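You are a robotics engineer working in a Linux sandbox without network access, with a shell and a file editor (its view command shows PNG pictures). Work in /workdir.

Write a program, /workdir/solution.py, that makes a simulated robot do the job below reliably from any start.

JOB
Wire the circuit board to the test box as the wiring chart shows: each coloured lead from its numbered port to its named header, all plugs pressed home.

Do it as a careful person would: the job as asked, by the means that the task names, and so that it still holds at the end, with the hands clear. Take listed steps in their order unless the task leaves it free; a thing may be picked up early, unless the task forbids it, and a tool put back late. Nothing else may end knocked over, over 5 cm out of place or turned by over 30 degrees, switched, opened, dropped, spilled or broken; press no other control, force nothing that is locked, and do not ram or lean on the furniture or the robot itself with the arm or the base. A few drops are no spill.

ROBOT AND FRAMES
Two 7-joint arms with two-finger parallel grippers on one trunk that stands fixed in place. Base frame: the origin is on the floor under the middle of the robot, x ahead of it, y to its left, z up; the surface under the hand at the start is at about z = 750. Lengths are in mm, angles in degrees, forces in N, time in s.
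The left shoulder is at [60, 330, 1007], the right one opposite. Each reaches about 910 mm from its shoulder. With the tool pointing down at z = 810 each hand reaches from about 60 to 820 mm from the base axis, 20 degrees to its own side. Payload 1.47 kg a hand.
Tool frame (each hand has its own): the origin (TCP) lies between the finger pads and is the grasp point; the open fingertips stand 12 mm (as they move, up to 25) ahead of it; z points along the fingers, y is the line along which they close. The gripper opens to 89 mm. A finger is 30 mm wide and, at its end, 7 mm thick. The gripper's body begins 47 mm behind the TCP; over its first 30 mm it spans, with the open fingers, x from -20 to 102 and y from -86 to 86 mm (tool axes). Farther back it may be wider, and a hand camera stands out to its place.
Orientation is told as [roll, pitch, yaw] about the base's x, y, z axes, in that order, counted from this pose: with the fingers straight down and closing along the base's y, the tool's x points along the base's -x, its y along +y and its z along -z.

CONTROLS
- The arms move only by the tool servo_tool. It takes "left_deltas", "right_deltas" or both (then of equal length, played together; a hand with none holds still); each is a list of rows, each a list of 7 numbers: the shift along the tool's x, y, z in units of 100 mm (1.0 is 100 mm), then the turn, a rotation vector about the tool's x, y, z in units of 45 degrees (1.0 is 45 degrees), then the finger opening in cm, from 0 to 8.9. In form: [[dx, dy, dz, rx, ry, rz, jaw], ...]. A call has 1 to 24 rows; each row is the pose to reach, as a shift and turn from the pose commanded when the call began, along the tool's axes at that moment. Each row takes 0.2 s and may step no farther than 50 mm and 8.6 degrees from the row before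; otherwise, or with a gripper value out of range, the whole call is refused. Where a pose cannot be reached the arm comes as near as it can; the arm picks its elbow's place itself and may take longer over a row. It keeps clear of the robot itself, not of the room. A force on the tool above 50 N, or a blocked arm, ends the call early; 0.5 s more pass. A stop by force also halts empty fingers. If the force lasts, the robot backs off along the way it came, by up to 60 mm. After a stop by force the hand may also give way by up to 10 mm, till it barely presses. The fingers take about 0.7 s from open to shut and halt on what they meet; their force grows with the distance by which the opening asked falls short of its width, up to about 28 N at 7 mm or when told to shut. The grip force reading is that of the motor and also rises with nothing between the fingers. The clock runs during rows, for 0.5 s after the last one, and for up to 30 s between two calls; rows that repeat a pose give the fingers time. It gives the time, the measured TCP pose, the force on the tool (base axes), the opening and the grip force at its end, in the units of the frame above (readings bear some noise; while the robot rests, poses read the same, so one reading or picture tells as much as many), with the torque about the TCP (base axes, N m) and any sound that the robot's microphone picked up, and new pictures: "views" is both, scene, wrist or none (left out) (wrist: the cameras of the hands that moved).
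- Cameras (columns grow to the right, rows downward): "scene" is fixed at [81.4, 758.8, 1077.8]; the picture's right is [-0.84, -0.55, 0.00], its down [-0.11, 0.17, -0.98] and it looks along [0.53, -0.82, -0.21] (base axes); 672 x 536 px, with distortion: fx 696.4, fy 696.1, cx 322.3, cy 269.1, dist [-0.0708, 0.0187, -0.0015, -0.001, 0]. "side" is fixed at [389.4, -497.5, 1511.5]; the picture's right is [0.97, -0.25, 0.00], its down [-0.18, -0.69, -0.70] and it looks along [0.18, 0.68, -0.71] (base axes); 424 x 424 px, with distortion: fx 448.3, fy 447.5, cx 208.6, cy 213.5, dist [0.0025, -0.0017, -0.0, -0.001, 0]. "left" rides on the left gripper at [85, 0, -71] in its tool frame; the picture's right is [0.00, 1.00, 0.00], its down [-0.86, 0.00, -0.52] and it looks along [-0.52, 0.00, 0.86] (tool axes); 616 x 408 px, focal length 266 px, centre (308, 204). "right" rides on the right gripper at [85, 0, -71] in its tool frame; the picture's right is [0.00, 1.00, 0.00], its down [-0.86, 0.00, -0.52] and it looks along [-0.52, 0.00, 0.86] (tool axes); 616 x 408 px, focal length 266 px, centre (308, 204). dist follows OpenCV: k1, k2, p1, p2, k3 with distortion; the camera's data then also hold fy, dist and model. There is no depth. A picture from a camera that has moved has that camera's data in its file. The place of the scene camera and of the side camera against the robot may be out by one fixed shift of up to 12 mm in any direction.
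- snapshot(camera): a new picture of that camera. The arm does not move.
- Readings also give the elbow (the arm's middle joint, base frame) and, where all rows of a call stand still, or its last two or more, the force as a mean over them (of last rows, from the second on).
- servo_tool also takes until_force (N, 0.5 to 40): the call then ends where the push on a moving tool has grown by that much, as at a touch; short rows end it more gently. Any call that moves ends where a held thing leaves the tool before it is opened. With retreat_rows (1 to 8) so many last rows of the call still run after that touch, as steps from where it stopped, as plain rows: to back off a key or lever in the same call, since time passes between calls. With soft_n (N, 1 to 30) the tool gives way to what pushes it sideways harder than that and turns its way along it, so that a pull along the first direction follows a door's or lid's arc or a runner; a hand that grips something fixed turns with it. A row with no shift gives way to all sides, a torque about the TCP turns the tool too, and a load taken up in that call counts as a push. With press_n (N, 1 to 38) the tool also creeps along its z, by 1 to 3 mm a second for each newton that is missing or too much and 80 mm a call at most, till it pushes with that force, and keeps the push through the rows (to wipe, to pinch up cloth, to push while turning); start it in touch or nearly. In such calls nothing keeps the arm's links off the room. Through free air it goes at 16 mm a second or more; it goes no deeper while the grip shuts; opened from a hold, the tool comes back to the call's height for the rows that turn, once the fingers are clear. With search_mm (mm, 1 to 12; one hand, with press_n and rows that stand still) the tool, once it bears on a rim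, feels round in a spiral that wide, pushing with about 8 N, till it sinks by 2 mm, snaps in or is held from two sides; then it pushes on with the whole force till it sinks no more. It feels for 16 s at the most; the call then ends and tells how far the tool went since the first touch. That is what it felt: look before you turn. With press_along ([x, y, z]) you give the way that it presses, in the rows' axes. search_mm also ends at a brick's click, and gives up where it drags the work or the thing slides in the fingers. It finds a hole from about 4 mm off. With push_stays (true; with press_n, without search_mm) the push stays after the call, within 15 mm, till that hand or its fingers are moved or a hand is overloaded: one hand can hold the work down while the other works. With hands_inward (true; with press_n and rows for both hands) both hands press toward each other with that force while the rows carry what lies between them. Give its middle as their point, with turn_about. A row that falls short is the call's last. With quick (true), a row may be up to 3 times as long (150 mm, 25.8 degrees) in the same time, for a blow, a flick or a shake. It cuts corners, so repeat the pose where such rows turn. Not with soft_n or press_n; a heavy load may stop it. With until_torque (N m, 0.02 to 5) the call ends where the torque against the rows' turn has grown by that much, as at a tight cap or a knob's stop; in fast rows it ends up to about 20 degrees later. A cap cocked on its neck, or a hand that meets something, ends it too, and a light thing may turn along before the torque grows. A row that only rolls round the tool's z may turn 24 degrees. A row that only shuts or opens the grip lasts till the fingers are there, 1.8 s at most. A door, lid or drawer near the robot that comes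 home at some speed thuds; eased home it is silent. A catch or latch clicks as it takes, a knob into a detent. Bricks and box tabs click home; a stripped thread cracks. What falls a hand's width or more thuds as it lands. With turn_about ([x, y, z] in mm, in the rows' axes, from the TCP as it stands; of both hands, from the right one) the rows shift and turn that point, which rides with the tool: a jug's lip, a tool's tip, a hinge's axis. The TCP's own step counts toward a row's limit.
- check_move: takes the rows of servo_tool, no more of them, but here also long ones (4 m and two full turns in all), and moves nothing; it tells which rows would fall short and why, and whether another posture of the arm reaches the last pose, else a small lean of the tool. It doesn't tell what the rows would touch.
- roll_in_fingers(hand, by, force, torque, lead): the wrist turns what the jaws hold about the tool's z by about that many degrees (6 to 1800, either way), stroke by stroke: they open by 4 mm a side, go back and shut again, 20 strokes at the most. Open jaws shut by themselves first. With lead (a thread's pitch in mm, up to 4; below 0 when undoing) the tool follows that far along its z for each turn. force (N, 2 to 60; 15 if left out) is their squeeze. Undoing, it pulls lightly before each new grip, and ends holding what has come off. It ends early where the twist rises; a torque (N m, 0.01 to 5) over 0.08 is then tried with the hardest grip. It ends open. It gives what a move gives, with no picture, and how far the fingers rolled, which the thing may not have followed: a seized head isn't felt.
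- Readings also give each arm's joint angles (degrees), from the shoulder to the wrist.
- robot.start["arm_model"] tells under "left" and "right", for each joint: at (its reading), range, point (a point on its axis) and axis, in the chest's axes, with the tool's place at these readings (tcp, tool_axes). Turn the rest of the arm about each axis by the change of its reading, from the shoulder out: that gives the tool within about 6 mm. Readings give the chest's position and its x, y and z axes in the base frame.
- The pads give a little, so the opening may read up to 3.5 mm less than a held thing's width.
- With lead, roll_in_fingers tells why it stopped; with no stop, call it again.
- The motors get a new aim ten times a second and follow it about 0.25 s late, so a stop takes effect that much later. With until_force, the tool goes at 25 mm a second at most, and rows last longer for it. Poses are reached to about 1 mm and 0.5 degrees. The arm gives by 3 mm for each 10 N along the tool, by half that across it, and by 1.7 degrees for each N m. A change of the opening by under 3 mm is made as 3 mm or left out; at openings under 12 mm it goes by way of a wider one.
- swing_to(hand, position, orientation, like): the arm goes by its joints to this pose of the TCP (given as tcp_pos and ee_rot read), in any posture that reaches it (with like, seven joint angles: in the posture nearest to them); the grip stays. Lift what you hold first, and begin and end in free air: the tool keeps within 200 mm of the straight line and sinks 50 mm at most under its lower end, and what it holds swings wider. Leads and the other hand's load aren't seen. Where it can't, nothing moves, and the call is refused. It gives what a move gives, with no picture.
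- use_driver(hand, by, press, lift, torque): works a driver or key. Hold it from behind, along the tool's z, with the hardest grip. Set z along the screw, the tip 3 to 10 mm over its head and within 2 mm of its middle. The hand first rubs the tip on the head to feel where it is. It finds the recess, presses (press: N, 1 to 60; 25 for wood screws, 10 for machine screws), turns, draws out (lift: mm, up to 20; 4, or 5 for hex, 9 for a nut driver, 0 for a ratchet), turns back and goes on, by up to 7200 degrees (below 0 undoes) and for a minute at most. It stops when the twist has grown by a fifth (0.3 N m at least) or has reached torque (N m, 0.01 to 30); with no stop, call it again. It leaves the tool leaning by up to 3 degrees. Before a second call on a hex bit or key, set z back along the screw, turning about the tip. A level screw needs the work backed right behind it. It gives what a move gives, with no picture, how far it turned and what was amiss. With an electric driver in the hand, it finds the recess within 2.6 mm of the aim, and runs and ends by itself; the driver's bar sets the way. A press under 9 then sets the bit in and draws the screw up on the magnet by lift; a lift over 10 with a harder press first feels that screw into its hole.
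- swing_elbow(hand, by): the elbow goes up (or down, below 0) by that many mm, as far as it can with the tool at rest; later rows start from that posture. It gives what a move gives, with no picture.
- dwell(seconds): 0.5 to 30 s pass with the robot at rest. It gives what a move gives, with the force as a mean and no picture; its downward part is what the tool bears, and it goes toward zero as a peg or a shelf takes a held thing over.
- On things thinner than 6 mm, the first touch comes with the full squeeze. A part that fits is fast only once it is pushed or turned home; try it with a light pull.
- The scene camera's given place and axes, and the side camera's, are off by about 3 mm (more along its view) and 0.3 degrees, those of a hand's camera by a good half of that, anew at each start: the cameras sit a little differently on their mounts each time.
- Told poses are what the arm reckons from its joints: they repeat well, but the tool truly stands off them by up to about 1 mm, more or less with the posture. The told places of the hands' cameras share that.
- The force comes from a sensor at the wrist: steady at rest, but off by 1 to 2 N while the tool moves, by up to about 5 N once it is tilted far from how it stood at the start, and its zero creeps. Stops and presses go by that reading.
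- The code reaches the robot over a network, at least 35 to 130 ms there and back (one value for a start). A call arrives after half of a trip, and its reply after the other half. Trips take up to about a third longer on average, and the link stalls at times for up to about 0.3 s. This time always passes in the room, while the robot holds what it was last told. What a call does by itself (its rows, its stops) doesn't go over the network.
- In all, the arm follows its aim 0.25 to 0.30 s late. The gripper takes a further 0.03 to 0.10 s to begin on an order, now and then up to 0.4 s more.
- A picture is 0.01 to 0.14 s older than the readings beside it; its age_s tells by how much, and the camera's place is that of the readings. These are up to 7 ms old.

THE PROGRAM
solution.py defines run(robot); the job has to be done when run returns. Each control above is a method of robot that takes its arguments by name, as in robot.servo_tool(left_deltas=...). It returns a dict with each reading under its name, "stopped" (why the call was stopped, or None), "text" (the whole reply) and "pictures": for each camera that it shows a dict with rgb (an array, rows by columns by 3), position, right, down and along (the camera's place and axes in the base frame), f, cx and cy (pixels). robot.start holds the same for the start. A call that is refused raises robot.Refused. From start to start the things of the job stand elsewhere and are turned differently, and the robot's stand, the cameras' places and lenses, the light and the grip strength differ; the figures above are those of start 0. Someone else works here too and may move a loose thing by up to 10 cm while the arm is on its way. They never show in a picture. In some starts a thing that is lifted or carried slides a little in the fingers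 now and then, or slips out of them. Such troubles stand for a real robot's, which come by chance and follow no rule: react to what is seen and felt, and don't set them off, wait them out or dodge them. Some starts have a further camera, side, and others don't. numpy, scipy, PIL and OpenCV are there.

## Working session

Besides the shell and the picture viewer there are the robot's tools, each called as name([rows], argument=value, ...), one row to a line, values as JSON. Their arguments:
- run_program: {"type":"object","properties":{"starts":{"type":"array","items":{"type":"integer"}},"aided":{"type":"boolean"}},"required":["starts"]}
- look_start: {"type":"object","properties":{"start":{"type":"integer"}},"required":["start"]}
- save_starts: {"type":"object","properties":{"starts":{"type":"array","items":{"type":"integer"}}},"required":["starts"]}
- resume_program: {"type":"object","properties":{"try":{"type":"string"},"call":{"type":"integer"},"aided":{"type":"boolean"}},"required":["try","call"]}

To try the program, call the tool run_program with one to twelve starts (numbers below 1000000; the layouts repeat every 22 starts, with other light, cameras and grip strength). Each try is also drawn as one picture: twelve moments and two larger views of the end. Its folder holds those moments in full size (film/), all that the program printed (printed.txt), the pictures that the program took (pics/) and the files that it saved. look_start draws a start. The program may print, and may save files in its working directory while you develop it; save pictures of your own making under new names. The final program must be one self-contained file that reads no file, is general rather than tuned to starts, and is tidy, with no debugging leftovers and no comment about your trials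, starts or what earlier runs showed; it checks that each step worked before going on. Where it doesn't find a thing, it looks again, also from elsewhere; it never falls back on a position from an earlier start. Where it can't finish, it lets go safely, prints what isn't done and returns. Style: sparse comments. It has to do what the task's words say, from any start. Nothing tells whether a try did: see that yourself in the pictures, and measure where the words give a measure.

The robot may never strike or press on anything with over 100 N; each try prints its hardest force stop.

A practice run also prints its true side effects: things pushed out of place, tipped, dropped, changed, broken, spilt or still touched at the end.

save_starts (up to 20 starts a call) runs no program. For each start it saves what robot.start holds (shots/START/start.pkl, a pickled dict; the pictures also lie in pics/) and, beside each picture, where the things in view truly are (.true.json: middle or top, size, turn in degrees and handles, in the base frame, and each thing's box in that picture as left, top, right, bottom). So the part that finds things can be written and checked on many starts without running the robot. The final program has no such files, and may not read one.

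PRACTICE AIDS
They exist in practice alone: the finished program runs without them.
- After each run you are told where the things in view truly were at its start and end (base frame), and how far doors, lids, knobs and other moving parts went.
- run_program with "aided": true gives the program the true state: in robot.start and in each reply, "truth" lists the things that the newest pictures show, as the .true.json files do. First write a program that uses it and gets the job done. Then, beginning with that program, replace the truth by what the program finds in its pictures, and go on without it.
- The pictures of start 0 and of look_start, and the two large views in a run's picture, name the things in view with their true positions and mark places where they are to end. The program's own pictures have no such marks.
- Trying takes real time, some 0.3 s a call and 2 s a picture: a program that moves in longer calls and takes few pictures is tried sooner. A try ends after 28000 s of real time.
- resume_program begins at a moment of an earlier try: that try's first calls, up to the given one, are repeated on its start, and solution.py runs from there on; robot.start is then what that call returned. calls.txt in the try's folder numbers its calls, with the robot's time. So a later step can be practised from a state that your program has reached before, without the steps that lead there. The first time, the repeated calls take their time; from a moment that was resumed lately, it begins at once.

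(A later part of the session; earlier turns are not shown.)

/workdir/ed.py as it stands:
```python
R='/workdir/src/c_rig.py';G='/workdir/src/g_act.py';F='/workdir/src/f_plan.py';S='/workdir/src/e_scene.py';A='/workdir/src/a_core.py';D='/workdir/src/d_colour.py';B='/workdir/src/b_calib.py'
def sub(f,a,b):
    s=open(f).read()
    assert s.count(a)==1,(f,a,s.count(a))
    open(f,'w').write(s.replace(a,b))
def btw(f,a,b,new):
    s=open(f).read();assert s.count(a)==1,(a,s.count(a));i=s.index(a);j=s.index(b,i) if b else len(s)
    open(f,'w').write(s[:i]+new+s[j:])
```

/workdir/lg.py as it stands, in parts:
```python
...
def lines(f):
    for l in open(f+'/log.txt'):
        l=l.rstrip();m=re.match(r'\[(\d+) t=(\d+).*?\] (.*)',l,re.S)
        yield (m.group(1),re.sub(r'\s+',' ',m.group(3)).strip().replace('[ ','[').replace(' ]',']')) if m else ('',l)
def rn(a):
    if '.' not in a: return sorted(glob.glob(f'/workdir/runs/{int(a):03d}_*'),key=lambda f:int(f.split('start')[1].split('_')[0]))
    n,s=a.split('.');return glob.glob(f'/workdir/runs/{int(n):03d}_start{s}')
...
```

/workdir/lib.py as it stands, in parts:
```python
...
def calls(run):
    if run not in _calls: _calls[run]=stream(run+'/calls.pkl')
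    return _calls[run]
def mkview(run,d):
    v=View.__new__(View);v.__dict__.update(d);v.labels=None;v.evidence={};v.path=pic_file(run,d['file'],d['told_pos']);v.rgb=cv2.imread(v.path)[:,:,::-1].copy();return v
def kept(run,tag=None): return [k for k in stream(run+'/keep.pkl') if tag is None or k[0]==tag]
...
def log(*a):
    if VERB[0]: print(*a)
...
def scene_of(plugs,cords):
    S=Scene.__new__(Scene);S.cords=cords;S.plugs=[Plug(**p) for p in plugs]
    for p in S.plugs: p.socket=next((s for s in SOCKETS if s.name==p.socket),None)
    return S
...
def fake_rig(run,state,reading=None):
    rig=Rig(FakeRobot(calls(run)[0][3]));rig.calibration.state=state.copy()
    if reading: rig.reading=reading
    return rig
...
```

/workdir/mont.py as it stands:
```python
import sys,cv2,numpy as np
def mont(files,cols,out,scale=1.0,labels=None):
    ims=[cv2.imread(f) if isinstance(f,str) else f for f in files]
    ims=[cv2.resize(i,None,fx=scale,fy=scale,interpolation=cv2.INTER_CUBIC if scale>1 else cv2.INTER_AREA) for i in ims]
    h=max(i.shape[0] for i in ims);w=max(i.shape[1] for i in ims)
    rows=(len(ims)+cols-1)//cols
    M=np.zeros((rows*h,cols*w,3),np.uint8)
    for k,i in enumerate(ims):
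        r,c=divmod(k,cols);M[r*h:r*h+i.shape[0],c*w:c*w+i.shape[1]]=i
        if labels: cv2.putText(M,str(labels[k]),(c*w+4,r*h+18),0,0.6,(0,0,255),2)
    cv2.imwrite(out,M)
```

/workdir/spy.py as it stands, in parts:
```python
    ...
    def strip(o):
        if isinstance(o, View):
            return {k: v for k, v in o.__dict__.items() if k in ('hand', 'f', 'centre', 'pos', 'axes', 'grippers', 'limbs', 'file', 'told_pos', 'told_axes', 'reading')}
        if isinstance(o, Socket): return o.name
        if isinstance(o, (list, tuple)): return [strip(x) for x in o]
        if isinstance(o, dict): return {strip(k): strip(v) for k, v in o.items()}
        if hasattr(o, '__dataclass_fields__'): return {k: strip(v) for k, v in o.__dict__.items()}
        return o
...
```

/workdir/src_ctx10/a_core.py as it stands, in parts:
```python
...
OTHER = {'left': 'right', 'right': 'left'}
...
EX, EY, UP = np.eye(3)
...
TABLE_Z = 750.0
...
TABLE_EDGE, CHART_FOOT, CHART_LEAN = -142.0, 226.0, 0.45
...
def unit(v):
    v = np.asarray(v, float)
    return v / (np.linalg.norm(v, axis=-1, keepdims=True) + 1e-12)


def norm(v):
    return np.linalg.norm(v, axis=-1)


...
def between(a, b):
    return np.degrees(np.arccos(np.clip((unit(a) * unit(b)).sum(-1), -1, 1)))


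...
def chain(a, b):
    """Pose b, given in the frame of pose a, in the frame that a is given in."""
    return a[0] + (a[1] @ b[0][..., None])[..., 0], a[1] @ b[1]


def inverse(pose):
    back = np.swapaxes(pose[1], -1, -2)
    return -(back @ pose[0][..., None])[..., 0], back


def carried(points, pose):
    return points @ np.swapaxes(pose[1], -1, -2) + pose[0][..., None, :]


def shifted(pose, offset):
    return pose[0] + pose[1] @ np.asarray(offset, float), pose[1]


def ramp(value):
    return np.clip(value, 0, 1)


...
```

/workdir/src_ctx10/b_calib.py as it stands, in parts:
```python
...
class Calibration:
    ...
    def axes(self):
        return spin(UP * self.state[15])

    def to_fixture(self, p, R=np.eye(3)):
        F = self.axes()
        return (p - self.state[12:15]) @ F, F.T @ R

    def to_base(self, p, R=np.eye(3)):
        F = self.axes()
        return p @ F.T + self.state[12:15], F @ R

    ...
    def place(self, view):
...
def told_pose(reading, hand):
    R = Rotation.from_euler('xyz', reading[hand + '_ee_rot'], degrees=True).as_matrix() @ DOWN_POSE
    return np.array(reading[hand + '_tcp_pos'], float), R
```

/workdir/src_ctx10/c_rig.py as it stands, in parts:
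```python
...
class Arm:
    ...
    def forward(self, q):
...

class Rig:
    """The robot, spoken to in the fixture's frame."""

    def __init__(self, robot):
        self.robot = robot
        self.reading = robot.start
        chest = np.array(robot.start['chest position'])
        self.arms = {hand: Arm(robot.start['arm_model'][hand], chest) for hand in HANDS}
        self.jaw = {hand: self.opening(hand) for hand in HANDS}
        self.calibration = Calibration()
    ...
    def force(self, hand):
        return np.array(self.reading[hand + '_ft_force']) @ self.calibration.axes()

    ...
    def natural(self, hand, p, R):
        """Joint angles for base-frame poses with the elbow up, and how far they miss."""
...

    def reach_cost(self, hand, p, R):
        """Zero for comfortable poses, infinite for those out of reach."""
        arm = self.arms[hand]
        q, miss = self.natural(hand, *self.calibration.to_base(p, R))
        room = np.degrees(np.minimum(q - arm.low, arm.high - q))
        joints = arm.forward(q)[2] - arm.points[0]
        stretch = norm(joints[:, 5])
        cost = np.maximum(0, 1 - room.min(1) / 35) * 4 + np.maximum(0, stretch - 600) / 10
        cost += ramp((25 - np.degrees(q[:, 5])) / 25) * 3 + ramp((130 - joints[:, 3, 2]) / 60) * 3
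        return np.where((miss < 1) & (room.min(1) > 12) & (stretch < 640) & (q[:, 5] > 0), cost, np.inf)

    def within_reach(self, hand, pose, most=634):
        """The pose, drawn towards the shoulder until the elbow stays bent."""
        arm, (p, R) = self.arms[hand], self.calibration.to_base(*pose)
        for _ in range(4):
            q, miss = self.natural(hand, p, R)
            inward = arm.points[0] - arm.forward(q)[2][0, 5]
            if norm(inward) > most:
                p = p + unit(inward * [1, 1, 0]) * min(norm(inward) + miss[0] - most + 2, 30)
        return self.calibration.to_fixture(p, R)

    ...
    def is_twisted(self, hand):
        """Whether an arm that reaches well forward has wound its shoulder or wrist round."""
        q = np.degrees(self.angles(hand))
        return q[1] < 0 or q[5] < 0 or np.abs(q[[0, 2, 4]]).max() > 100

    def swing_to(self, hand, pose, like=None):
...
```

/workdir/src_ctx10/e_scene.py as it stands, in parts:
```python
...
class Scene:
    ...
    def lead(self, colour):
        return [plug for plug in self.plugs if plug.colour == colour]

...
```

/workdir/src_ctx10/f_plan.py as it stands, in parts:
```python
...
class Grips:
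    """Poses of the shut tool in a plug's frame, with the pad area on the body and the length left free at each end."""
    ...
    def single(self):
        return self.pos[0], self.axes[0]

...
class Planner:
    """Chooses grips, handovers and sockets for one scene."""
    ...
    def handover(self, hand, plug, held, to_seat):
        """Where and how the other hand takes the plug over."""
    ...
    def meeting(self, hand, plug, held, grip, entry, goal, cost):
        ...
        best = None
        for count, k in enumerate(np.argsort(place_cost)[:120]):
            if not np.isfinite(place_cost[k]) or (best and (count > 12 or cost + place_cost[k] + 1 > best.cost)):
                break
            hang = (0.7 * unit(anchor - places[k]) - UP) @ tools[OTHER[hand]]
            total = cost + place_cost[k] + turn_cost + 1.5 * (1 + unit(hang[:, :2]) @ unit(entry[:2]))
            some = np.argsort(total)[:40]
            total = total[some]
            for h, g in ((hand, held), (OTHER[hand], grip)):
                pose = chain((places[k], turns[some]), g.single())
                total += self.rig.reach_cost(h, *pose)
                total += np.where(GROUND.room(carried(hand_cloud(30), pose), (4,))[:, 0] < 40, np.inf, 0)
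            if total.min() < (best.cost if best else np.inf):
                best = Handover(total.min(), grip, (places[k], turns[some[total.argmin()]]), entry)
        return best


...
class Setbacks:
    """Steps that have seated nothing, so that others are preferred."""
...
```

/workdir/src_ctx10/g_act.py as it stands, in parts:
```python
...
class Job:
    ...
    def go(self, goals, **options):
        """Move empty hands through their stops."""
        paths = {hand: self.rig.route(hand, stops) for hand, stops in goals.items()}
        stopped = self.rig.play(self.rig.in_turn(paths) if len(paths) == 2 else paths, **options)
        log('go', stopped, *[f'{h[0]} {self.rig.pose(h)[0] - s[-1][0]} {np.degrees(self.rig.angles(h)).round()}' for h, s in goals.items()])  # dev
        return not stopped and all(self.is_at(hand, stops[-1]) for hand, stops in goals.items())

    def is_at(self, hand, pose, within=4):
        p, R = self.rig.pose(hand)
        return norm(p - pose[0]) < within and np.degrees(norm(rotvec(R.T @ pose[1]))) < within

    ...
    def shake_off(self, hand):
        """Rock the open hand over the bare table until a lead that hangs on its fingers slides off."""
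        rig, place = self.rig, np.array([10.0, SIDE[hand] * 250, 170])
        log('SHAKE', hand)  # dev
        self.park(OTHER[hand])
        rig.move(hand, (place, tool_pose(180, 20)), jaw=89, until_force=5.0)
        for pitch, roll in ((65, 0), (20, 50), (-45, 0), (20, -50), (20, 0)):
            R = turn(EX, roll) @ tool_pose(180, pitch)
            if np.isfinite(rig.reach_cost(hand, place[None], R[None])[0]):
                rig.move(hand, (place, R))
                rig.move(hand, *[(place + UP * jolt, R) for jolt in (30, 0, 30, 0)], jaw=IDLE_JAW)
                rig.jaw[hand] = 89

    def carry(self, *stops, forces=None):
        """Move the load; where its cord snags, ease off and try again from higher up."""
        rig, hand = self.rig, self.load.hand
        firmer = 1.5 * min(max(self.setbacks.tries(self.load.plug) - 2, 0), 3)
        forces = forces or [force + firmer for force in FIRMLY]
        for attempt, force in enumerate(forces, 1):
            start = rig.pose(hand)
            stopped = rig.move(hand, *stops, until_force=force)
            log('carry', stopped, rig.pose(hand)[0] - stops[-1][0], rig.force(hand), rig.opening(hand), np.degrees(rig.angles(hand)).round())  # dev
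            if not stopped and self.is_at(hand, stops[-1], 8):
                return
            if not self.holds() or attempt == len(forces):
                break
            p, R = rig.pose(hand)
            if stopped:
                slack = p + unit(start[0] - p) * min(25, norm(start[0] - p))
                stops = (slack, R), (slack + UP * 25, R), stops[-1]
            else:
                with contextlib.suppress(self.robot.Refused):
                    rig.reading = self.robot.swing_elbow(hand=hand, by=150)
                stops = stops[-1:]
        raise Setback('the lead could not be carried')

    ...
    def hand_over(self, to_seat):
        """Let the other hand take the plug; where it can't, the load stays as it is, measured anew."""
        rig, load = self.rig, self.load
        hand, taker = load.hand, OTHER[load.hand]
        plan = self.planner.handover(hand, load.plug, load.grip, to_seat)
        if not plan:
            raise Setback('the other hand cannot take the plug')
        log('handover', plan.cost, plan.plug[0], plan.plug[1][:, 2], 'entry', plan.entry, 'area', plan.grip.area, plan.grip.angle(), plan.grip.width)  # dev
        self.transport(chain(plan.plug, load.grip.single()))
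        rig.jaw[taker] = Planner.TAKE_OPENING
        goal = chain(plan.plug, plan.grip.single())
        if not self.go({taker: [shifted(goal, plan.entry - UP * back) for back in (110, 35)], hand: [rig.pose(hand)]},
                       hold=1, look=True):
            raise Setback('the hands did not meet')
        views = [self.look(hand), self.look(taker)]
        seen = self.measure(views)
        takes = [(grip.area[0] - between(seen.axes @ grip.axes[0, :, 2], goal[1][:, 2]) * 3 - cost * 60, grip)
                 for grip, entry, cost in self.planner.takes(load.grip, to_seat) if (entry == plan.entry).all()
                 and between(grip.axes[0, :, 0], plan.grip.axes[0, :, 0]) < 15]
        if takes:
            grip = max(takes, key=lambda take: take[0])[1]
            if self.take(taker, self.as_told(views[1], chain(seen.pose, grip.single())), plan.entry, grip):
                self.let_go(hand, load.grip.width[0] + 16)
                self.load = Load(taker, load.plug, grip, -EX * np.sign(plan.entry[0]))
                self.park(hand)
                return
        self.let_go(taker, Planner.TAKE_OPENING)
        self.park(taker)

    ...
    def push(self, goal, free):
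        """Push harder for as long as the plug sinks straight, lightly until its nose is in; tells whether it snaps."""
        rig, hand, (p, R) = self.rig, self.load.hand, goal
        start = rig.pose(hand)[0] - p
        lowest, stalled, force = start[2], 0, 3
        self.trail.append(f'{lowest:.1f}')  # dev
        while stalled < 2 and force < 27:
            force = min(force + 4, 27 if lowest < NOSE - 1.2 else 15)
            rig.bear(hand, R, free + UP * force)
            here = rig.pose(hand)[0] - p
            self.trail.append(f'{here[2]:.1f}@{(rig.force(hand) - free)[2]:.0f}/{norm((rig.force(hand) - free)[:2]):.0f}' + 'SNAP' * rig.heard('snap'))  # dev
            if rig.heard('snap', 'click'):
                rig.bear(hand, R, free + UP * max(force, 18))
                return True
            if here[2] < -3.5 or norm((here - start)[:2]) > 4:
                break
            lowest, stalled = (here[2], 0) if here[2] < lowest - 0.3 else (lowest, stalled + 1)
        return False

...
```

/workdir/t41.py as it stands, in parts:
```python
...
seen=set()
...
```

```bash
cd /workdir && export OMP_NUM_THREADS=1 OPENBLAS_NUM_THREADS=1; cat > e11.py <<'E'
from ed import *
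btw(R,'    def reach_cost(self, hand, p, R):','    def within_reach','''    def reach_cost(self, hand, p, R):
        """Zero for comfortable poses, infinite for those out of reach or with the arm low over the bench."""
        arm = self.arms[hand]
        q, miss = self.natural(hand, *self.calibration.to_base(p, R))
        room = np.degrees(np.minimum(q - arm.low, arm.high - q)).min(1)
        joints = arm.forward(q)[2]
        stretch, elbow = norm(joints[:, 5] - arm.points[0]), joints[:, 3, 2] - arm.points[0, 2]
        clear = headroom(p, R, self.calibration.to_fixture(joints)[0])
        cost = np.maximum(0, 1 - room / 35) * 4 + np.maximum(0, stretch - 600) / 10 + ramp((90 - clear) / 35) * 2
        cost += ramp((25 - np.degrees(q[:, 5])) / 25) * 3 + ramp((130 - elbow) / 60) * 3
        return np.where((miss < 1) & (room > 12) & (stretch < 640) & (q[:, 5] > 0) & (clear > 55), cost, np.inf)

    def reaches(self, hand, *poses):
        return np.isfinite(self.reach_cost(hand, *map(np.array, zip(*poses)))).all()

''')
sub(R,'''class Rig:
''','''def headroom(p, R, joints):
    """How high the wrist's and forearm's axes stay above the bench and the taller things at its sides."""
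    wrist = carried(UP * [[-200], [-260]], (p, R))
    x, y, z = np.concatenate([wrist, np.linspace(joints[:, 5], joints[:, 3], 5, axis=1)], 1).T
    return np.where(x > TABLE_EDGE - 70, z - 50 - 60 * ramp((np.abs(y) - 320) / 50), np.inf).min(0)


class Rig:
''')
sub(R,'''        return q[1] < 0 or q[5] < 0 or np.abs(q[[0, 2, 4]]).max() > 100
''','''        return q[1] < 0 or q[5] < 0 or q[2] > 40 or np.abs(q[[0, 2, 4]]).max() > 100

    def raise_elbow(self, hand):
        """Bring an elbow that has sunk towards the bench back up."""
        height = self.reading[hand + '_elbow'][2]
        if height < TABLE_Z + 380:
            sag = self.arms[hand].forward(self.natural(hand, *told_pose(self.reading, hand))[0])[2][0, 3, 2] - height
            if sag > 60:
                with contextlib.suppress(self.robot.Refused):
                    self.reading = self.robot.swing_elbow(hand=hand, by=float(sag))
                log('ELBOW', hand, sag, self.reading[hand + '_elbow'][2] - height, self.reading['stopped'])  # dev
''')
sub(G,'''        return not stopped and all(self.is_at(hand, stops[-1]) for hand, stops in goals.items())
''','''        for hand in goals:
            self.rig.raise_elbow(hand)
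        return not stopped and all(self.is_at(hand, stops[-1]) for hand, stops in goals.items())
''')
sub(G,'''            if not stopped and self.is_at(hand, stops[-1], 8):
''','''            rig.raise_elbow(hand)
            if not stopped and self.is_at(hand, stops[-1], 8):
''')
sub(G,'''            if stopped:
                slack = p + unit(start[0] - p) * min(25, norm(start[0] - p))
                stops = (slack, R), (slack + UP * 25, R), stops[-1]
            else:
                with contextlib.suppress(self.robot.Refused):
                    rig.reading = self.robot.swing_elbow(hand=hand, by=150)
                stops = stops[-1:]
''','''            slack = p + unit(start[0] - p) * min(25, norm(start[0] - p))
            stops = [(slack, R), (slack + UP * 25, R), stops[-1]] if stopped else stops[-1:]
''')
sub(G,'if np.isfinite(rig.reach_cost(hand, place[None], R[None])[0]):','if rig.reaches(hand, (place, R)):')
sub(G,'''                 and between(grip.axes[0, :, 0], plan.grip.axes[0, :, 0]) < 15]
''','''                 and between(grip.axes[0, :, 0], plan.grip.axes[0, :, 0]) < 15
                 and rig.reaches(taker, *(shifted(chain(seen.pose, grip.single()), way) for way in (0 * entry, entry)))]
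''')
sub(F,'''            for h, g in ((hand, held), (OTHER[hand], grip)):
                pose = chain((places[k], turns[some]), g.single())
                total += self.rig.reach_cost(h, *pose)
''','''            for h, g, back in ((hand, held, -UP * 70), (OTHER[hand], grip, entry - UP * 110)):
                pose = chain((places[k], turns[some]), g.single())
                total += self.rig.reach_cost(h, *pose)
                total += np.where(np.isfinite(self.rig.reach_cost(h, *shifted(pose, back))), 0, 4)
''')
sub(G,'''        self.trail.append(f'{lowest:.1f}')  # dev
''','''        self.trail.append(f'{lowest:.1f}')  # dev
        if norm((rig.force(hand) - free)[:2]) > 4:
            return False
''')
E
python e11.py; grep -n "def to_fixture" -A8 src/b_calib.py; grep -n "def fake_rig" -A12 lib.py; ls t4*.py t5*.py; head -30 t41.py
```

```text
138:    def to_fixture(self, p, R=np.eye(3)):
139-        F = self.axes()
140-        return (p - self.state[12:15]) @ F, F.T @ R
141-
142-    def to_base(self, p, R=np.eye(3)):
143-        F = self.axes()
144-        return p @ F.T + self.state[12:15], F @ R
145-
146-    def mount(self, hand):
89:def fake_rig(run,state,reading=None):
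90-    rig=Rig(FakeRobot(calls(run)[0][3]));rig.calibration.state=state.copy()
91-    if reading: rig.reading=reading
92-    return rig
93-def first_planner(i):
94-    run=survey_run(i);d=kept(run,'survey')[0][2]
95-    return Planner(fake_rig(run,d['state']),first_scene(i),Setbacks())
96-def tell(k):
97-    g=k.grip;return f"{k.cost:.1f} {k.hand[0]} {k.way} w{g.width[0]:.0f} o{k.opening:.0f} a{g.area[0]:.0f} r{g.rear[0]:.0f} f{g.front[0]:.0f} ang{g.angle()[0]:.0f} tilt{between(k.pose[1][:,2],-UP):.0f}"
98-def R_(run): return glob.glob(f'/workdir/runs/{run}')[0] if not os.path.isdir(run) else run
99-def rn(a):
100-    n,s=a.split('.');return f'/workdir/runs/{int(n):03d}_start{s}'
101-def item(run,tag,n): return [k[2] for k in kept(run,tag) if k[1]<=n][-1]
t4.py
t40.py
t41.py
t42.py
t43.py
t44.py
t45.py
t46.py
t47.py
t48.py
t49.py
t5.py
t50.py
t51.py
t52.py
t53.py
t54.py
t55.py
t56.py
t57.py
from lib import *
np.set_printoptions(precision=0)
class Rb: pass
rows=[]
for run in sorted(glob.glob('runs/017_*')+glob.glob('runs/015_*')):
    C=calls(run);rb=Rb();rb.start=C[0][3];rig=Rig(rb)
    for h in HANDS:
        L=[(n,r) for n,_,kw,r in C if h+'_elbow' in r and len(kw.get(h+'_deltas',[]))>5]
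        P=[told_pose(r,h) for n,r in L];p=np.array([x[0] for x in P]);R=np.array([x[1] for x in P])
        q,miss=rig.natural(h,p,R);el=rig.arms[h].forward(q)[2][:,3,2]
        for k,(n,r) in enumerate(L):
            rows.append((r[h+'_elbow'][2],el[k],between(R[k][:,2],-UP),*np.degrees(q[k]),int(run[-2:]),n))
rows=np.array(rows)
u=rows[np.argsort(rows[:,0])]
seen=set()
for x in u[:110]:
    key=(x[-2],round(x[1]/3))
    if key not in seen: print(x)
    seen.add(key)
for lo,hi in ((0,1100),(1100,1150),(1150,1200),(1200,1250),(1250,1400)):
    s=(rows[:,1]>lo)&(rows[:,1]<=hi);print(lo,hi,s.sum(),(rows[s,0]<1000).sum())
for lo,hi in ((0,30),(30,50),(50,70),(70,80),(80,120)):
    s=(rows[:,2]>lo)&(rows[:,2]<=hi);print('tilt',lo,hi,s.sum(),(rows[s,0]<1000).sum())
for lo,hi in ((-90,0),(0,15),(15,25),(25,40),(40,180)):
    s=(rows[:,8]>lo)&(rows[:,8]<=hi);print('j6',lo,hi,s.sum(),(rows[s,0]<1000).sum())
```

```bash
cd /workdir && export OMP_NUM_THREADS=1 OPENBLAS_NUM_THREADS=1; sed -n 60,125p lib.py; python lg.py 21.83 -r1270:1300 -a -w200;  python lg.py 21.85 -r825:850 -a -w200
```

```text
    return im
def show_plug(V,P,half=26,s=3.5,n=8,ev=False,gamma=1.0):
    out=[]
    for v in V[:n]:
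        im,f=crop(v,P.pos,half,s,gamma)
        if ev:
            w=View.__new__(View);w.__dict__.update(v.__dict__);w.rgb=np.repeat((evidence(v,P.colour)*127+128).astype(np.uint8)[...,None],3,2);im=crop(w,P.pos,half,s)[0]
        out.append(draw_plug(im,f,P,eye=v.pos))
    return out+[out[0]*0]*(n-len(out))
def log(*a):
    if VERB[0]: print(*a)
def keep(*a): pass
VERB=[0]
PAL=np.array([[255,80,0],[0,0,255],[0,200,0],[255,255,255],[0,255,255],[0,140,255],[40,40,40],[130,60,130],[0,0,0]],np.uint8)
def top_map(plugs,cords,s=1.3):
    f=lambda X:np.stack([(340-X[...,1])*s,(260-X[...,0])*s],-1)
    im=np.full((int(440*s),int(680*s),3),70,np.uint8)
    for b in PART_BOXES: cv2.rectangle(im,tuple(f(b[0]).astype(int)),tuple(f(b[1]).astype(int)),(130,130,130),1)
    P=np.concatenate([np.c_[c,np.full(len(c),k)] for k,c in enumerate(cords)])
    for p in P[np.argsort(P[:,2])]: cv2.circle(im,tuple(f(p[:3]).round().astype(int)),1+int(p[2]/45),PAL[int(p[3])].tolist(),-1)
    for p in plugs: draw_plug(im,f,p,PAL[p.colour].tolist())
    return im
def scene_of(plugs,cords):
    S=Scene.__new__(Scene);S.cords=cords;S.plugs=[Plug(**p) for p in plugs]
    for p in S.plugs: p.socket=next((s for s in SOCKETS if s.name==p.socket),None)
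    return S
def first_scene(i): return scene_of(*pickle.load(open(f'/workdir/v/scene{i}.pkl','rb')))
class FakeRobot:
    def __init__(self,start): self.start=start
def fake_rig(run,state,reading=None):
    rig=Rig(FakeRobot(calls(run)[0][3]));rig.calibration.state=state.copy()
    if reading: rig.reading=reading
    return rig
def first_planner(i):
    run=survey_run(i);d=kept(run,'survey')[0][2]
    return Planner(fake_rig(run,d['state']),first_scene(i),Setbacks())
def tell(k):
    g=k.grip;return f"{k.cost:.1f} {k.hand[0]} {k.way} w{g.width[0]:.0f} o{k.opening:.0f} a{g.area[0]:.0f} r{g.rear[0]:.0f} f{g.front[0]:.0f} ang{g.angle()[0]:.0f} tilt{between(k.pose[1][:,2],-UP):.0f}"
def R_(run): return glob.glob(f'/workdir/runs/{run}')[0] if not os.path.isdir(run) else run
def rn(a):
    n,s=a.split('.');return f'/workdir/runs/{int(n):03d}_start{s}'
def item(run,tag,n): return [k[2] for k in kept(run,tag) if k[1]<=n][-1]
def true_plug(run,n,colour,near,state):
    c=Calibration();c.state=state
    T=[t for k,_,_,r in calls(run) if k==n for t in r.get('truth',[]) if t['name']==COLOURS[colour]+' plug']
    T=[(c.to_fixture(np.array(t['centre'],float))[0],t) for t in T]
    return min(T,key=lambda t:norm(t[0]-near)) if T else None

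exec(open('/workdir/spy.py').read().split('def describe')[1].split('def keep')[0].join(['def describe','']))
== 021_start83
1271 stage 2.0 0.1 [1. 1.2 -1.6]
1272 shut 16.0 [16.] [96.1] [0.9 0.6 -1.4] None
1273 carry None [0. -0.2 0.6] [1. 1. -2.] 16.0 [57. 49. -35. 83. 60. 45. -29.]
1273 way pass twice {'direct': inf, 'pass': inf, 'pass twice': 5.6, 'shift': 9.6}
1273 handover 2.45 [50. -100. 150.] [-0. -0.8 0.6] entry [30. 0. -3.] area [96.] [180.] [16.]
1274 carry None [0.1 0.2 -0.4] [1.2 0.9 -1.8] 16.0 [50. 39. -37. 93. 83. 66. 66.]
1275 go None r [-0.2 0.6 0.2] [31. 24. -31. 100. 67. 74. -117.] l [0.2 -0. 0.2] [51. 39. -37. 93. 83. 66. 66.]
1275 held [0.8 0.8] 0.0 fit 0.8 356.5 [0.1 -0.9 -1.8] [-0.2 0.3 0.1]
1277 in None [0.7 -0.3 0.4] [96.]
1280 stage 2.0 0.1 [-0.5 0.8 1.2]
1281 took 16.5 [16.] [-1. -0.1 1.2] None
1283 let go None [-0.2 0.2 0.] [49.3 10.8 260.2] [-1.2 0.6 -0.1]
1284 go None l [-0.3 -0.2 0.1] [22. 25. -56. 79. 21. 87. -33.]
1284 way pass {'direct': inf, 'pass': 2.3, 'pass twice': inf, 'shift': 9.6}
1284 handover 8.84 [50. -100. 150.] [-0.1 -1. -0.2] entry [30. 0. -3.] area [93.7] [20.] [16.]
1285 carry None [0.4 -0.5 0.1] [-0.1 0.8 1.8] 16.0 [8. 47. -14. 104. 103. 104. -118.]
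1286 go None l [-1. 0.1 0.6] [18. 45. -10. 100. 112. 93. -114.] r [-0.5 0. -0.2] [8. 47. -14. 104. 103. 104. -118.]
1286 held [0.6 0.7] 0.0 fit 0.81 323.54 [-0.7 0.1 -0.] [-0.4 -3.1 -0.]
1288 in None [0.4 -0.2 -1.] [113.7]
1291 stage 2.0 0.1 [1. 1. -0.8]
1292 took 16.0 [16.] [0.7 0.8 -0.7] None
1294 let go None [0.1 -0. -0.2] [32.8 -248.1 174.4] [0.2 0.5 1.2]
1295 go None r [0.3 -0.3 -0.3] [27. 26. -58. 78. 22. 88. -29.]
1295 way direct {'direct': 4.1, 'pass': inf, 'pass twice': 5.6, 'shift': 9.6}
1295 seat left port 3 tool [[0.98, 0.0, 0.17], [0.17, 0.0, -0.98]]
1296 carry None [-0.3 0.6 -0.2] [0.7 0.9 -2.1] 16.0 [46. 61. -46. 54. 38. 68. 10.]
1297 go None r [0.6 -0. -1.3] [15. 53. -23. 67. 80. 84. -26.] l [-0.2 -1. 0.4] [46. 61. -46. 54. 38. 68. 10.]
1297 held [0.7 0.6] 0.0 fit 0.75 300.32 [2. -0. -0.5] [-0.1 -2.1 0.1]
1297 area [119.4] angle [12.1] cost 2.91
== 021_start85
826 let go None [0. -0.3 -0.1] [100.9 -98. 285.2] [-0.1 -0.6 0.]
827 go None r [0.8 1. -0.6] [-20. 17. 6. 79. -2. 84. -14.]
827 way pass {'direct': inf, 'pass': 4.9, 'pass twice': inf, 'shift': 9.7}
827 handover 9.64 [100. 0. 150.] [-0. 0.5 -0.9] entry [30. 0. -3.] area [120.1] [30.] [12.]
828 carry None [0.7 -0.1 0.4] [0.9 0. 0.2] 11.7 [22. 41. -16. 87. 79. 72. -123.]
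829 go None r [-1.7 -1.6 1.9] [-16. 40. 39. 88. 45. 52. -104.] l [-1.3 -1.1 -1.2] [22. 41. -16. 88. 79. 72. -123.]
829 held [0.7 0.5] 0.1 fit 0.44 92.72 [0.5 -0.1 -0.] [-0.2 -1.2 0.]
831 in None [0.2 0.6 0.2] [149.5]
833 stage 2.3 0.7 [2.9 -1.1 0.2]
834 took 12.3 [12.] [4.3 -1. 0.4] None
836 let go None [0.1 0.1 -0.2] [100.1 114.8 236.4] [0.5 -0.7 0.5]
837 go None l [0.2 0.7 0.3] [21. 26. -56. 78. 21. 88. -33.]
837 way pass twice {'direct': inf, 'pass': inf, 'pass twice': 6.3, 'shift': 9.7}
837 handover 3.97 [100. 50. 150.] [0.2 0.9 -0.3] entry [30. 0. -3.] area [96.] [90.] [12.]
838 carry None [-0.1 -0. -0.3] [2.1 -1.2 0.6] 12.1 [11. 35. 17. 95. 69. 34. 72.]
839 go None l [0.4 1.6 -0.5] [41. 49. -51. 66. 51. 86. 68.] r [-0. 0.1 0.] [11. 35. 17. 95. 69. 34. 72.]
839 held [0.6 0.5] 0.1 fit 0.09 54.67 [8.2 -0. 6.7] [0. -27.6 0.1]
841 in STOP the arm was blocked; the command [-45.6 1.7 -15.4] [127.3]
843 let go STOP the arm was blocked (forearm on [-0.1 -0. 0.] [120.1 110.5 163.6] [29.5 -100.2 -2.8]
844 let go STOP the arm was blocked; the command [0.4 -0.2 0.6] [120.4 110.9 163.9] [29.8 -99.8 -2.5]
845 let go STOP the arm was blocked; the command [0.1 0.1 0.] [121.6 112.7 165.] [31. -98. -1.4]
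846 let go STOP the arm was blocked (forearm on [0.2 0. 0.2] [122.6 114.3 167.] [32. -96.4 0.6]
847 let go STOP the arm was blocked; the command [-0.2 0.1 0.2] [124. 116.9 167.] [33.4 -93.8 0.6]
848 let go STOP the arm was blocked (forearm on [-0.2 -0. 0.1] [124.6 118.4 167.5] [34. -92.3 1.1]
849 go None l [0.4 -0.7 0.] [22. 26. -57. 78. 22. 88. -34.]
849 way shift {'direct': inf, 'pass': inf, 'pass twice': inf, 'shift': 9.7}
849 SETBACK the plug was not seated
849 lay down [-73.1 229. 47.]
850 carry None [-0.7 0.3 -0.] [1.1 -1. 0.3] 12.1 [49. 51. 1. 70. 20. 48. 118.]
```

```bash
cd /workdir && export OMP_NUM_THREADS=1 OPENBLAS_NUM_THREADS=1; cat > t58.py <<'E'
from lib import *
import lg
for a in sys.argv[1:]:
  for run in lg.rn(a):
    L=[(int(n),l) for n,l in lg.lines(run) if n];K=kept(run);C={x[0]:x for x in calls(run)}
    for i,(n,l) in enumerate(L):
        if l.startswith('handover'):
            way=L[i-1][1].split('{')[0][4:].strip()
            sc=[k[2] for k in K if k[0]=='scene' and k[1]<=n][-1]
            near=[k[2] for k in K if k[0]=='near' and k[1]<=n][-1]['plug']
            H=[k for k in K if k[0]=='held' and n<k[1]<n+8]
            if not H: continue
            H=H[0][2];v=mkview(run,H['views'][0])
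            S=scene_of(sc['plugs'],sc['cords']);plug=min(S.lead(near['colour']),key=lambda p:norm(p.pos-near['pos']))
            if any(m.startswith('spread') for k,m in L if sc and [q for q in K if q[0]=='scene' and q[1]<=n][-1][1]<k<=n): continue
            grip=Grips(plug.colour,*chain(inverse(H['expected']),v.tool))
            rig=fake_rig(run,sc['state'],C[n][3]);P=Planner(rig,S,Setbacks())
            t=time.time();p=P.handover(v.hand,plug,grip,way=='pass')
            old=float(l.split()[1])
            if not p or abs(p.cost-old)>0.3: print(run[-2:],n,way,l[9:70],'->',p and (round(p.cost,2),p.plug[0],p.plug[1][:,2]),round(time.time()-t,1))
            else: print('.',end='')
E
(python t58.py 21.83 21.80 21.82 > v/o1.txt &  python t58.py 21.85 21.81 21.89 > v/o2.txt; wait); cat v/o1.txt v/o2.txt
```

```text
.............83 1284 pass 8.84 [50. -100. 150.] [-0.1 -1. -0.2] entry [30. 0. -3.] area -> (np.float64(9.22), array([ 50.,   0., 200.]), array([-0.15, -0.98, -0.09])) 3.0
......80 574 pass 12.45 [100. 100. 150.] [0.1 -1. 0.2] entry [30. 0. -3.] area  -> (np.float64(12.86), array([ 50.,  50., 150.]), array([-0.09, -0.98,  0.18])) 2.6
..................................................................................
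```

```bash
cd /workdir && export OMP_NUM_THREADS=1 OPENBLAS_NUM_THREADS=1; python lg.py 21 -g'proud|FIRM|POP' -w200 | cut -c1-200; grep -n "doubt" src/e_scene.py
```

```text
== 021_start80
299 HEARD: POP
874 proud {'FAN': [1.0, 1.3], 'POWER': [0.7, 1.4]}
878 proud {'FAN': [1.3, 1.0], 'POWER': [1.4, 0.4]}
== 021_start81
499 HEARD: POP
501 HEARD: POP
547 HEARD: POP
946 proud {'FAN': [0.3, 2.2], 'POWER': [0.9, 1.1], 'SERIAL': [8.5, 8.4], 'port 5': [1.0, -0.4], 'PANEL': [2.9, 2.9]}
946 STEP 26 0.7 l FIRM PANEL tilt18 []
964 proud {'FAN': [2.2, 1.1], 'POWER': [1.1, 1.1], 'SERIAL': [8.4, 8.7], 'port 4': [0.9, 1.9]}
964 STEP 27 0.8 r FIRM SERIAL tilt18 []
985 proud {'FAN': [1.1, 0.1], 'POWER': [1.1, 1.3], 'port 4': [1.9, 0.9]}
991 proud {'POWER': [1.3, 1.2], 'SERIAL': [0.5, 1.3], 'port 4': [0.9, 1.8]}
== 021_start82
357 HEARD: POP, THUD
359 HEARD: POP
657 HEARD: POP
786 proud {'USB': [6.4, 7.1], 'port 3': [6.5, 5.6], 'CPU': [5.0, 4.8], 'PANEL': [3.4, 3.1], 'port 6': [2.3]}
786 STEP 23 8.5 r FIRM CPU tilt18 []
805 proud {'USB': [7.1, 7.4], 'port 3': [5.6, 6.0], 'PANEL': [3.1, 4.1], 'port 6': [2.3, 1.0]}
805 STEP 24 0.5 r FIRM port3 tilt18 []
827 proud {'FAN': [0.4, 1.1], 'USB': [7.4, 7.3], 'CPU': [1.0, 1.2], 'PANEL': [4.1, 2.9], 'port 6': [1.0, 2.3]}
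827 STEP 25 3.3 l FIRM PANEL tilt18 []
851 proud {'FAN': [1.1, 0.4], 'USB': [7.3, 7.9], 'CPU': [1.2, 1.0], 'port 6': [2.3, 0.9]}
851 STEP 26 1.3 r FIRM USB tilt18 []
875 proud {'USB': [6.0], 'CPU': [1.0, 1.5], 'port 6': [0.9, 2.2]}
875 STEP 27 3.4 l FIRM USB tilt0 []
897 proud {'USB': [2.6], 'CPU': [1.5, 0.9], 'port 6': [2.2, 1.3]}
904 proud {'FAN': [0.3, 1.1], 'USB': [2.6, 2.6], 'CPU': [0.9, 1.0], 'port 6': [1.3, 2.2]}
== 021_start83
288 HEARD: POP
371 HEARD: POP
553 HEARD: POP
616 HEARD: POP
677 HEARD: POP
813 HEARD: POP
1053 HEARD: POP
1136 HEARD: POP, POP
1316 proud {'FAN': [4.4, 4.5], 'POWER': [2.0, 2.2], 'USB': [5.0, 4.9], 'port 4': [1.1, 1.4], 'port 6': [1.9, 1.9]}
1316 STEP 45 2.2 l FIRM USB tilt18 []
1333 proud {'FAN': [4.5, 4.3], 'POWER': [2.2, 2.1], 'USB': [1.6], 'port 4': [1.4, 1.1], 'port 6': [1.9, 1.5]}
1333 STEP 46 2.6 r FIRM POWER tilt0 []
1358 proud {'FAN': [4.3, 4.6], 'USB': [1.6, 1.1], 'port 4': [1.1, 1.4], 'port 6': [1.5, 2.1]}
1358 STEP 47 1.2 l FIRM FAN tilt18 []
1375 proud {'FAN': [2.2], 'USB': [1.1, 1.6], 'port 4': [1.4, 1.1], 'port 6': [2.1, 1.6]}
1382 proud {'FAN': [2.2, 2.8], 'USB': [1.6, 1.2], 'SERIAL': [0.1, 2.2], 'port 4': [1.1, 1.5], 'port 6': [1.6, 2.0]}
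== 021_start84
590 proud {'FAN': [2.2, 2.6], 'port 2': [1.1, 1.7], 'port 5': [3.2, 2.7], 'PANEL': [1.0, 0.7]}
590 STEP 15 4.1 l FIRM FAN tilt18 []
601 HEARD: POP
682 proud {'port 2': [1.4, 1.7], 'port 4': [1.1, 1.2], 'port 5': [2.3, 2.5], 'PANEL': [0.7, 1.1]}
682 STEP 19 1.9 l FIRM port5 tilt18 []
702 proud {'port 2': [1.7, 1.5], 'port 4': [1.2, 1.0], 'PANEL': [1.1, 0.7]}
708 proud {'port 2': [1.5, 1.9]}
== 021_start85
450 HEARD: POP
1017 HEARD: POP
1194 proud {'FAN': [1.3, 2.2], 'POWER': [1.4, 1.4], 'USB': [2.6, 3.1], 'PANEL': [2.0, 1.9]}
1194 STEP 34 2.8 l FIRM USB tilt18 []
1218 proud {'FAN': [2.2, 2.2], 'POWER': [1.4, 1.1], 'USB': [1.4], 'PANEL': [1.9, 2.0]}
1218 STEP 35 5.0 l FIRM FAN tilt0 []
1242 proud {'FAN': [2.2], 'POWER': [1.1, 0.9], 'USB': [1.4, 0.6], 'PANEL': [2.0, 1.8]}
1242 STEP 36 1.0 l FIRM PANEL tilt18 []
1266 proud {'FAN': [2.2, 2.2], 'POWER': [0.9, 1.1], 'USB': [0.6, 1.4], 'PANEL': [1.2]}
1272 proud {'FAN': [2.2, 2.2], 'POWER': [1.1, 1.4], 'USB': [1.4, 0.5], 'PANEL': [1.2, 0.8]}
== 021_start86
700 proud {'FAN': [1.2, 2.2], 'port 5': [0.1, 3.1], 'PANEL': [4.4, 4.2], 'port 6': [2.8, 3.1]}
700 STEP 20 2.3 l FIRM PANEL tilt18 []
721 proud {'FAN': [2.2, 2.2], 'SERIAL': [0.4, 1.2], 'port 5': [3.1, 3.3], 'PANEL': [1.0], 'port 6': [3.1, 2.9]}
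721 STEP 21 8.5 l FIRM port5 tilt33 []
745 proud {'FAN': [2.2, 2.2], 'SERIAL': [1.2, 0.3], 'PANEL': [1.0, 0.8], 'port 6': [2.9, 1.2]}
745 STEP 22 3.8 l FIRM FAN tilt18 []
762 proud {'FAN': [2.2], 'port 3': [-0.4, 1.1], 'PANEL': [0.8, 1.1], 'port 6': [1.2, 2.5]}
769 proud {'FAN': [2.2, 2.2], 'port 3': [1.1, -0.6], 'PANEL': [1.1, 0.7], 'port 6': [2.5, 1.3]}
== 021_start87
608 proud {'FAN': [0.8, 1.0], 'POWER': [0.3, 1.0]}
612 proud {'FAN': [1.0, 0.8], 'POWER': [1.0, 0.4]}
== 021_start88
316 HEARD: POP
740 proud {'port 1': [3.9], 'POWER': [2.2, 1.3], 'SERIAL': [1.6, 2.0], 'CPU': [0.3, 1.3], 'PANEL': [1.1, 1.1]}
740 STEP 22 1.5 l FIRM port1 tilt18 []
764 proud {'port 1': [2.0], 'POWER': [1.3, 1.7], 'SERIAL': [2.0, 1.6], 'CPU': [1.3, 0.7], 'PANEL': [1.1, 1.3]}
770 proud {'port 1': [2.0, 4.4], 'POWER': [1.7, 1.3], 'SERIAL': [1.6, 1.8], 'PANEL': [1.3, 1.1]}
== 021_start89
484 HEARD: POP
603 HEARD: POP
846 HEARD: POP
960 HEARD: POP
1058 proud {'FAN': [0.8, 1.2], 'port 1': [1.1, 1.6], 'POWER': [0.9, 1.2], 'USB': [1.1, 0.5], 'port 3': [2.2], 'port 4': [1.9, 3.1], 'CPU': [1.8, 1.4], 'PANEL': [4.2, 3.5]}
1058 STEP 29 2.0 r FIRM port3 tilt18 []
1078 proud {'FAN': [1.2, 0.6], 'port 1': [1.6, 0.8], 'POWER': [1.2, 0.8], 'port 4': [3.1, 3.4], 'CPU': [1.4, 0.8], 'PANEL': [3.5, 5.1]}
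1078 STEP 30 2.6 r FIRM PANEL tilt18 []
1097 proud {'FAN': [0.6, 1.3], 'port 1': [0.8, 1.5], 'POWER': [0.8, 1.2], 'SERIAL': [0.7, 1.0], 'port 4': [3.4, 3.5], 'CPU': [0.8, 1.6], 'PANEL': [6.6]}
1097 STEP 31 4.2 r FIRM PANEL tilt18 []
1119 proud {'FAN': [1.3, 0.5], 'port 1': [1.5, 0.7], 'POWER': [1.2, 0.6], 'SERIAL': [1.0, 0.7], 'port 4': [3.5, 3.0], 'CPU': [1.6, 0.7], 'PANEL': [5.6]}
1119 STEP 32 11.1 r FIRM PANEL tilt18 []
1141 proud {'FAN': [0.5, 1.3], 'port 1': [0.7, 1.6], 'POWER': [0.6, 1.1], 'SERIAL': [0.7, 1.2], 'port 4': [3.0, 3.3], 'CPU': [0.7, 1.4], 'PANEL': [1.7]}
1141 STEP 33 0.4 r FIRM port4 tilt18 []
1163 proud {'FAN': [1.3, 0.4], 'port 1': [1.6, 0.6], 'POWER': [1.1, 0.8], 'USB': [0.3, 1.2], 'SERIAL': [1.2, 0.9], 'CPU': [1.4, 1.0], 'PANEL': [1.7, 1.6]}
1170 proud {'FAN': [0.4, 1.4], 'port 1': [0.6, 1.4], 'POWER': [0.8, 1.1], 'USB': [1.2, 0.4], 'SERIAL': [0.9, 1.0], 'CPU': [1.0, 1.7], 'PANEL': [1.6, 1.5]}
== 021_start90
471 HEARD: POP
542 HEARD: POP
608 HEARD: POP
1034 proud {'USB': [1.4, 1.7], 'port 4': [0.9, 1.0], 'CPU': [0.1, 1.0]}
1038 proud {'USB': [1.7, 1.3], 'port 4': [1.0, 1.1], 'CPU': [1.0, 1.0]}
== 021_start91
505 HEARD: POP
982 proud {'POWER': [1.1, 0.2], 'USB': [0.8, 1.2], 'SERIAL': [0.0, 1.2], 'PANEL': [0.5, 1.1]}
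986 proud {'POWER': [0.2, 1.2], 'USB': [1.2, 0.8], 'SERIAL': [1.2, 0.0], 'PANEL': [1.1, 0.6]}
122:    doubt: float = 0.0
338:    """The plug pose near seed that explains the views best; doubt tells how near an unlike pose comes."""
417:    """The plug in its socket; its doubt tells how far it seems to lean or stand proud."""
420:    plug.doubt = offset[2] + norm(offset[:2]) + between(seen.axes[:, 2], -UP) / 8 if seen.fit > 0.45 else 2.2
```

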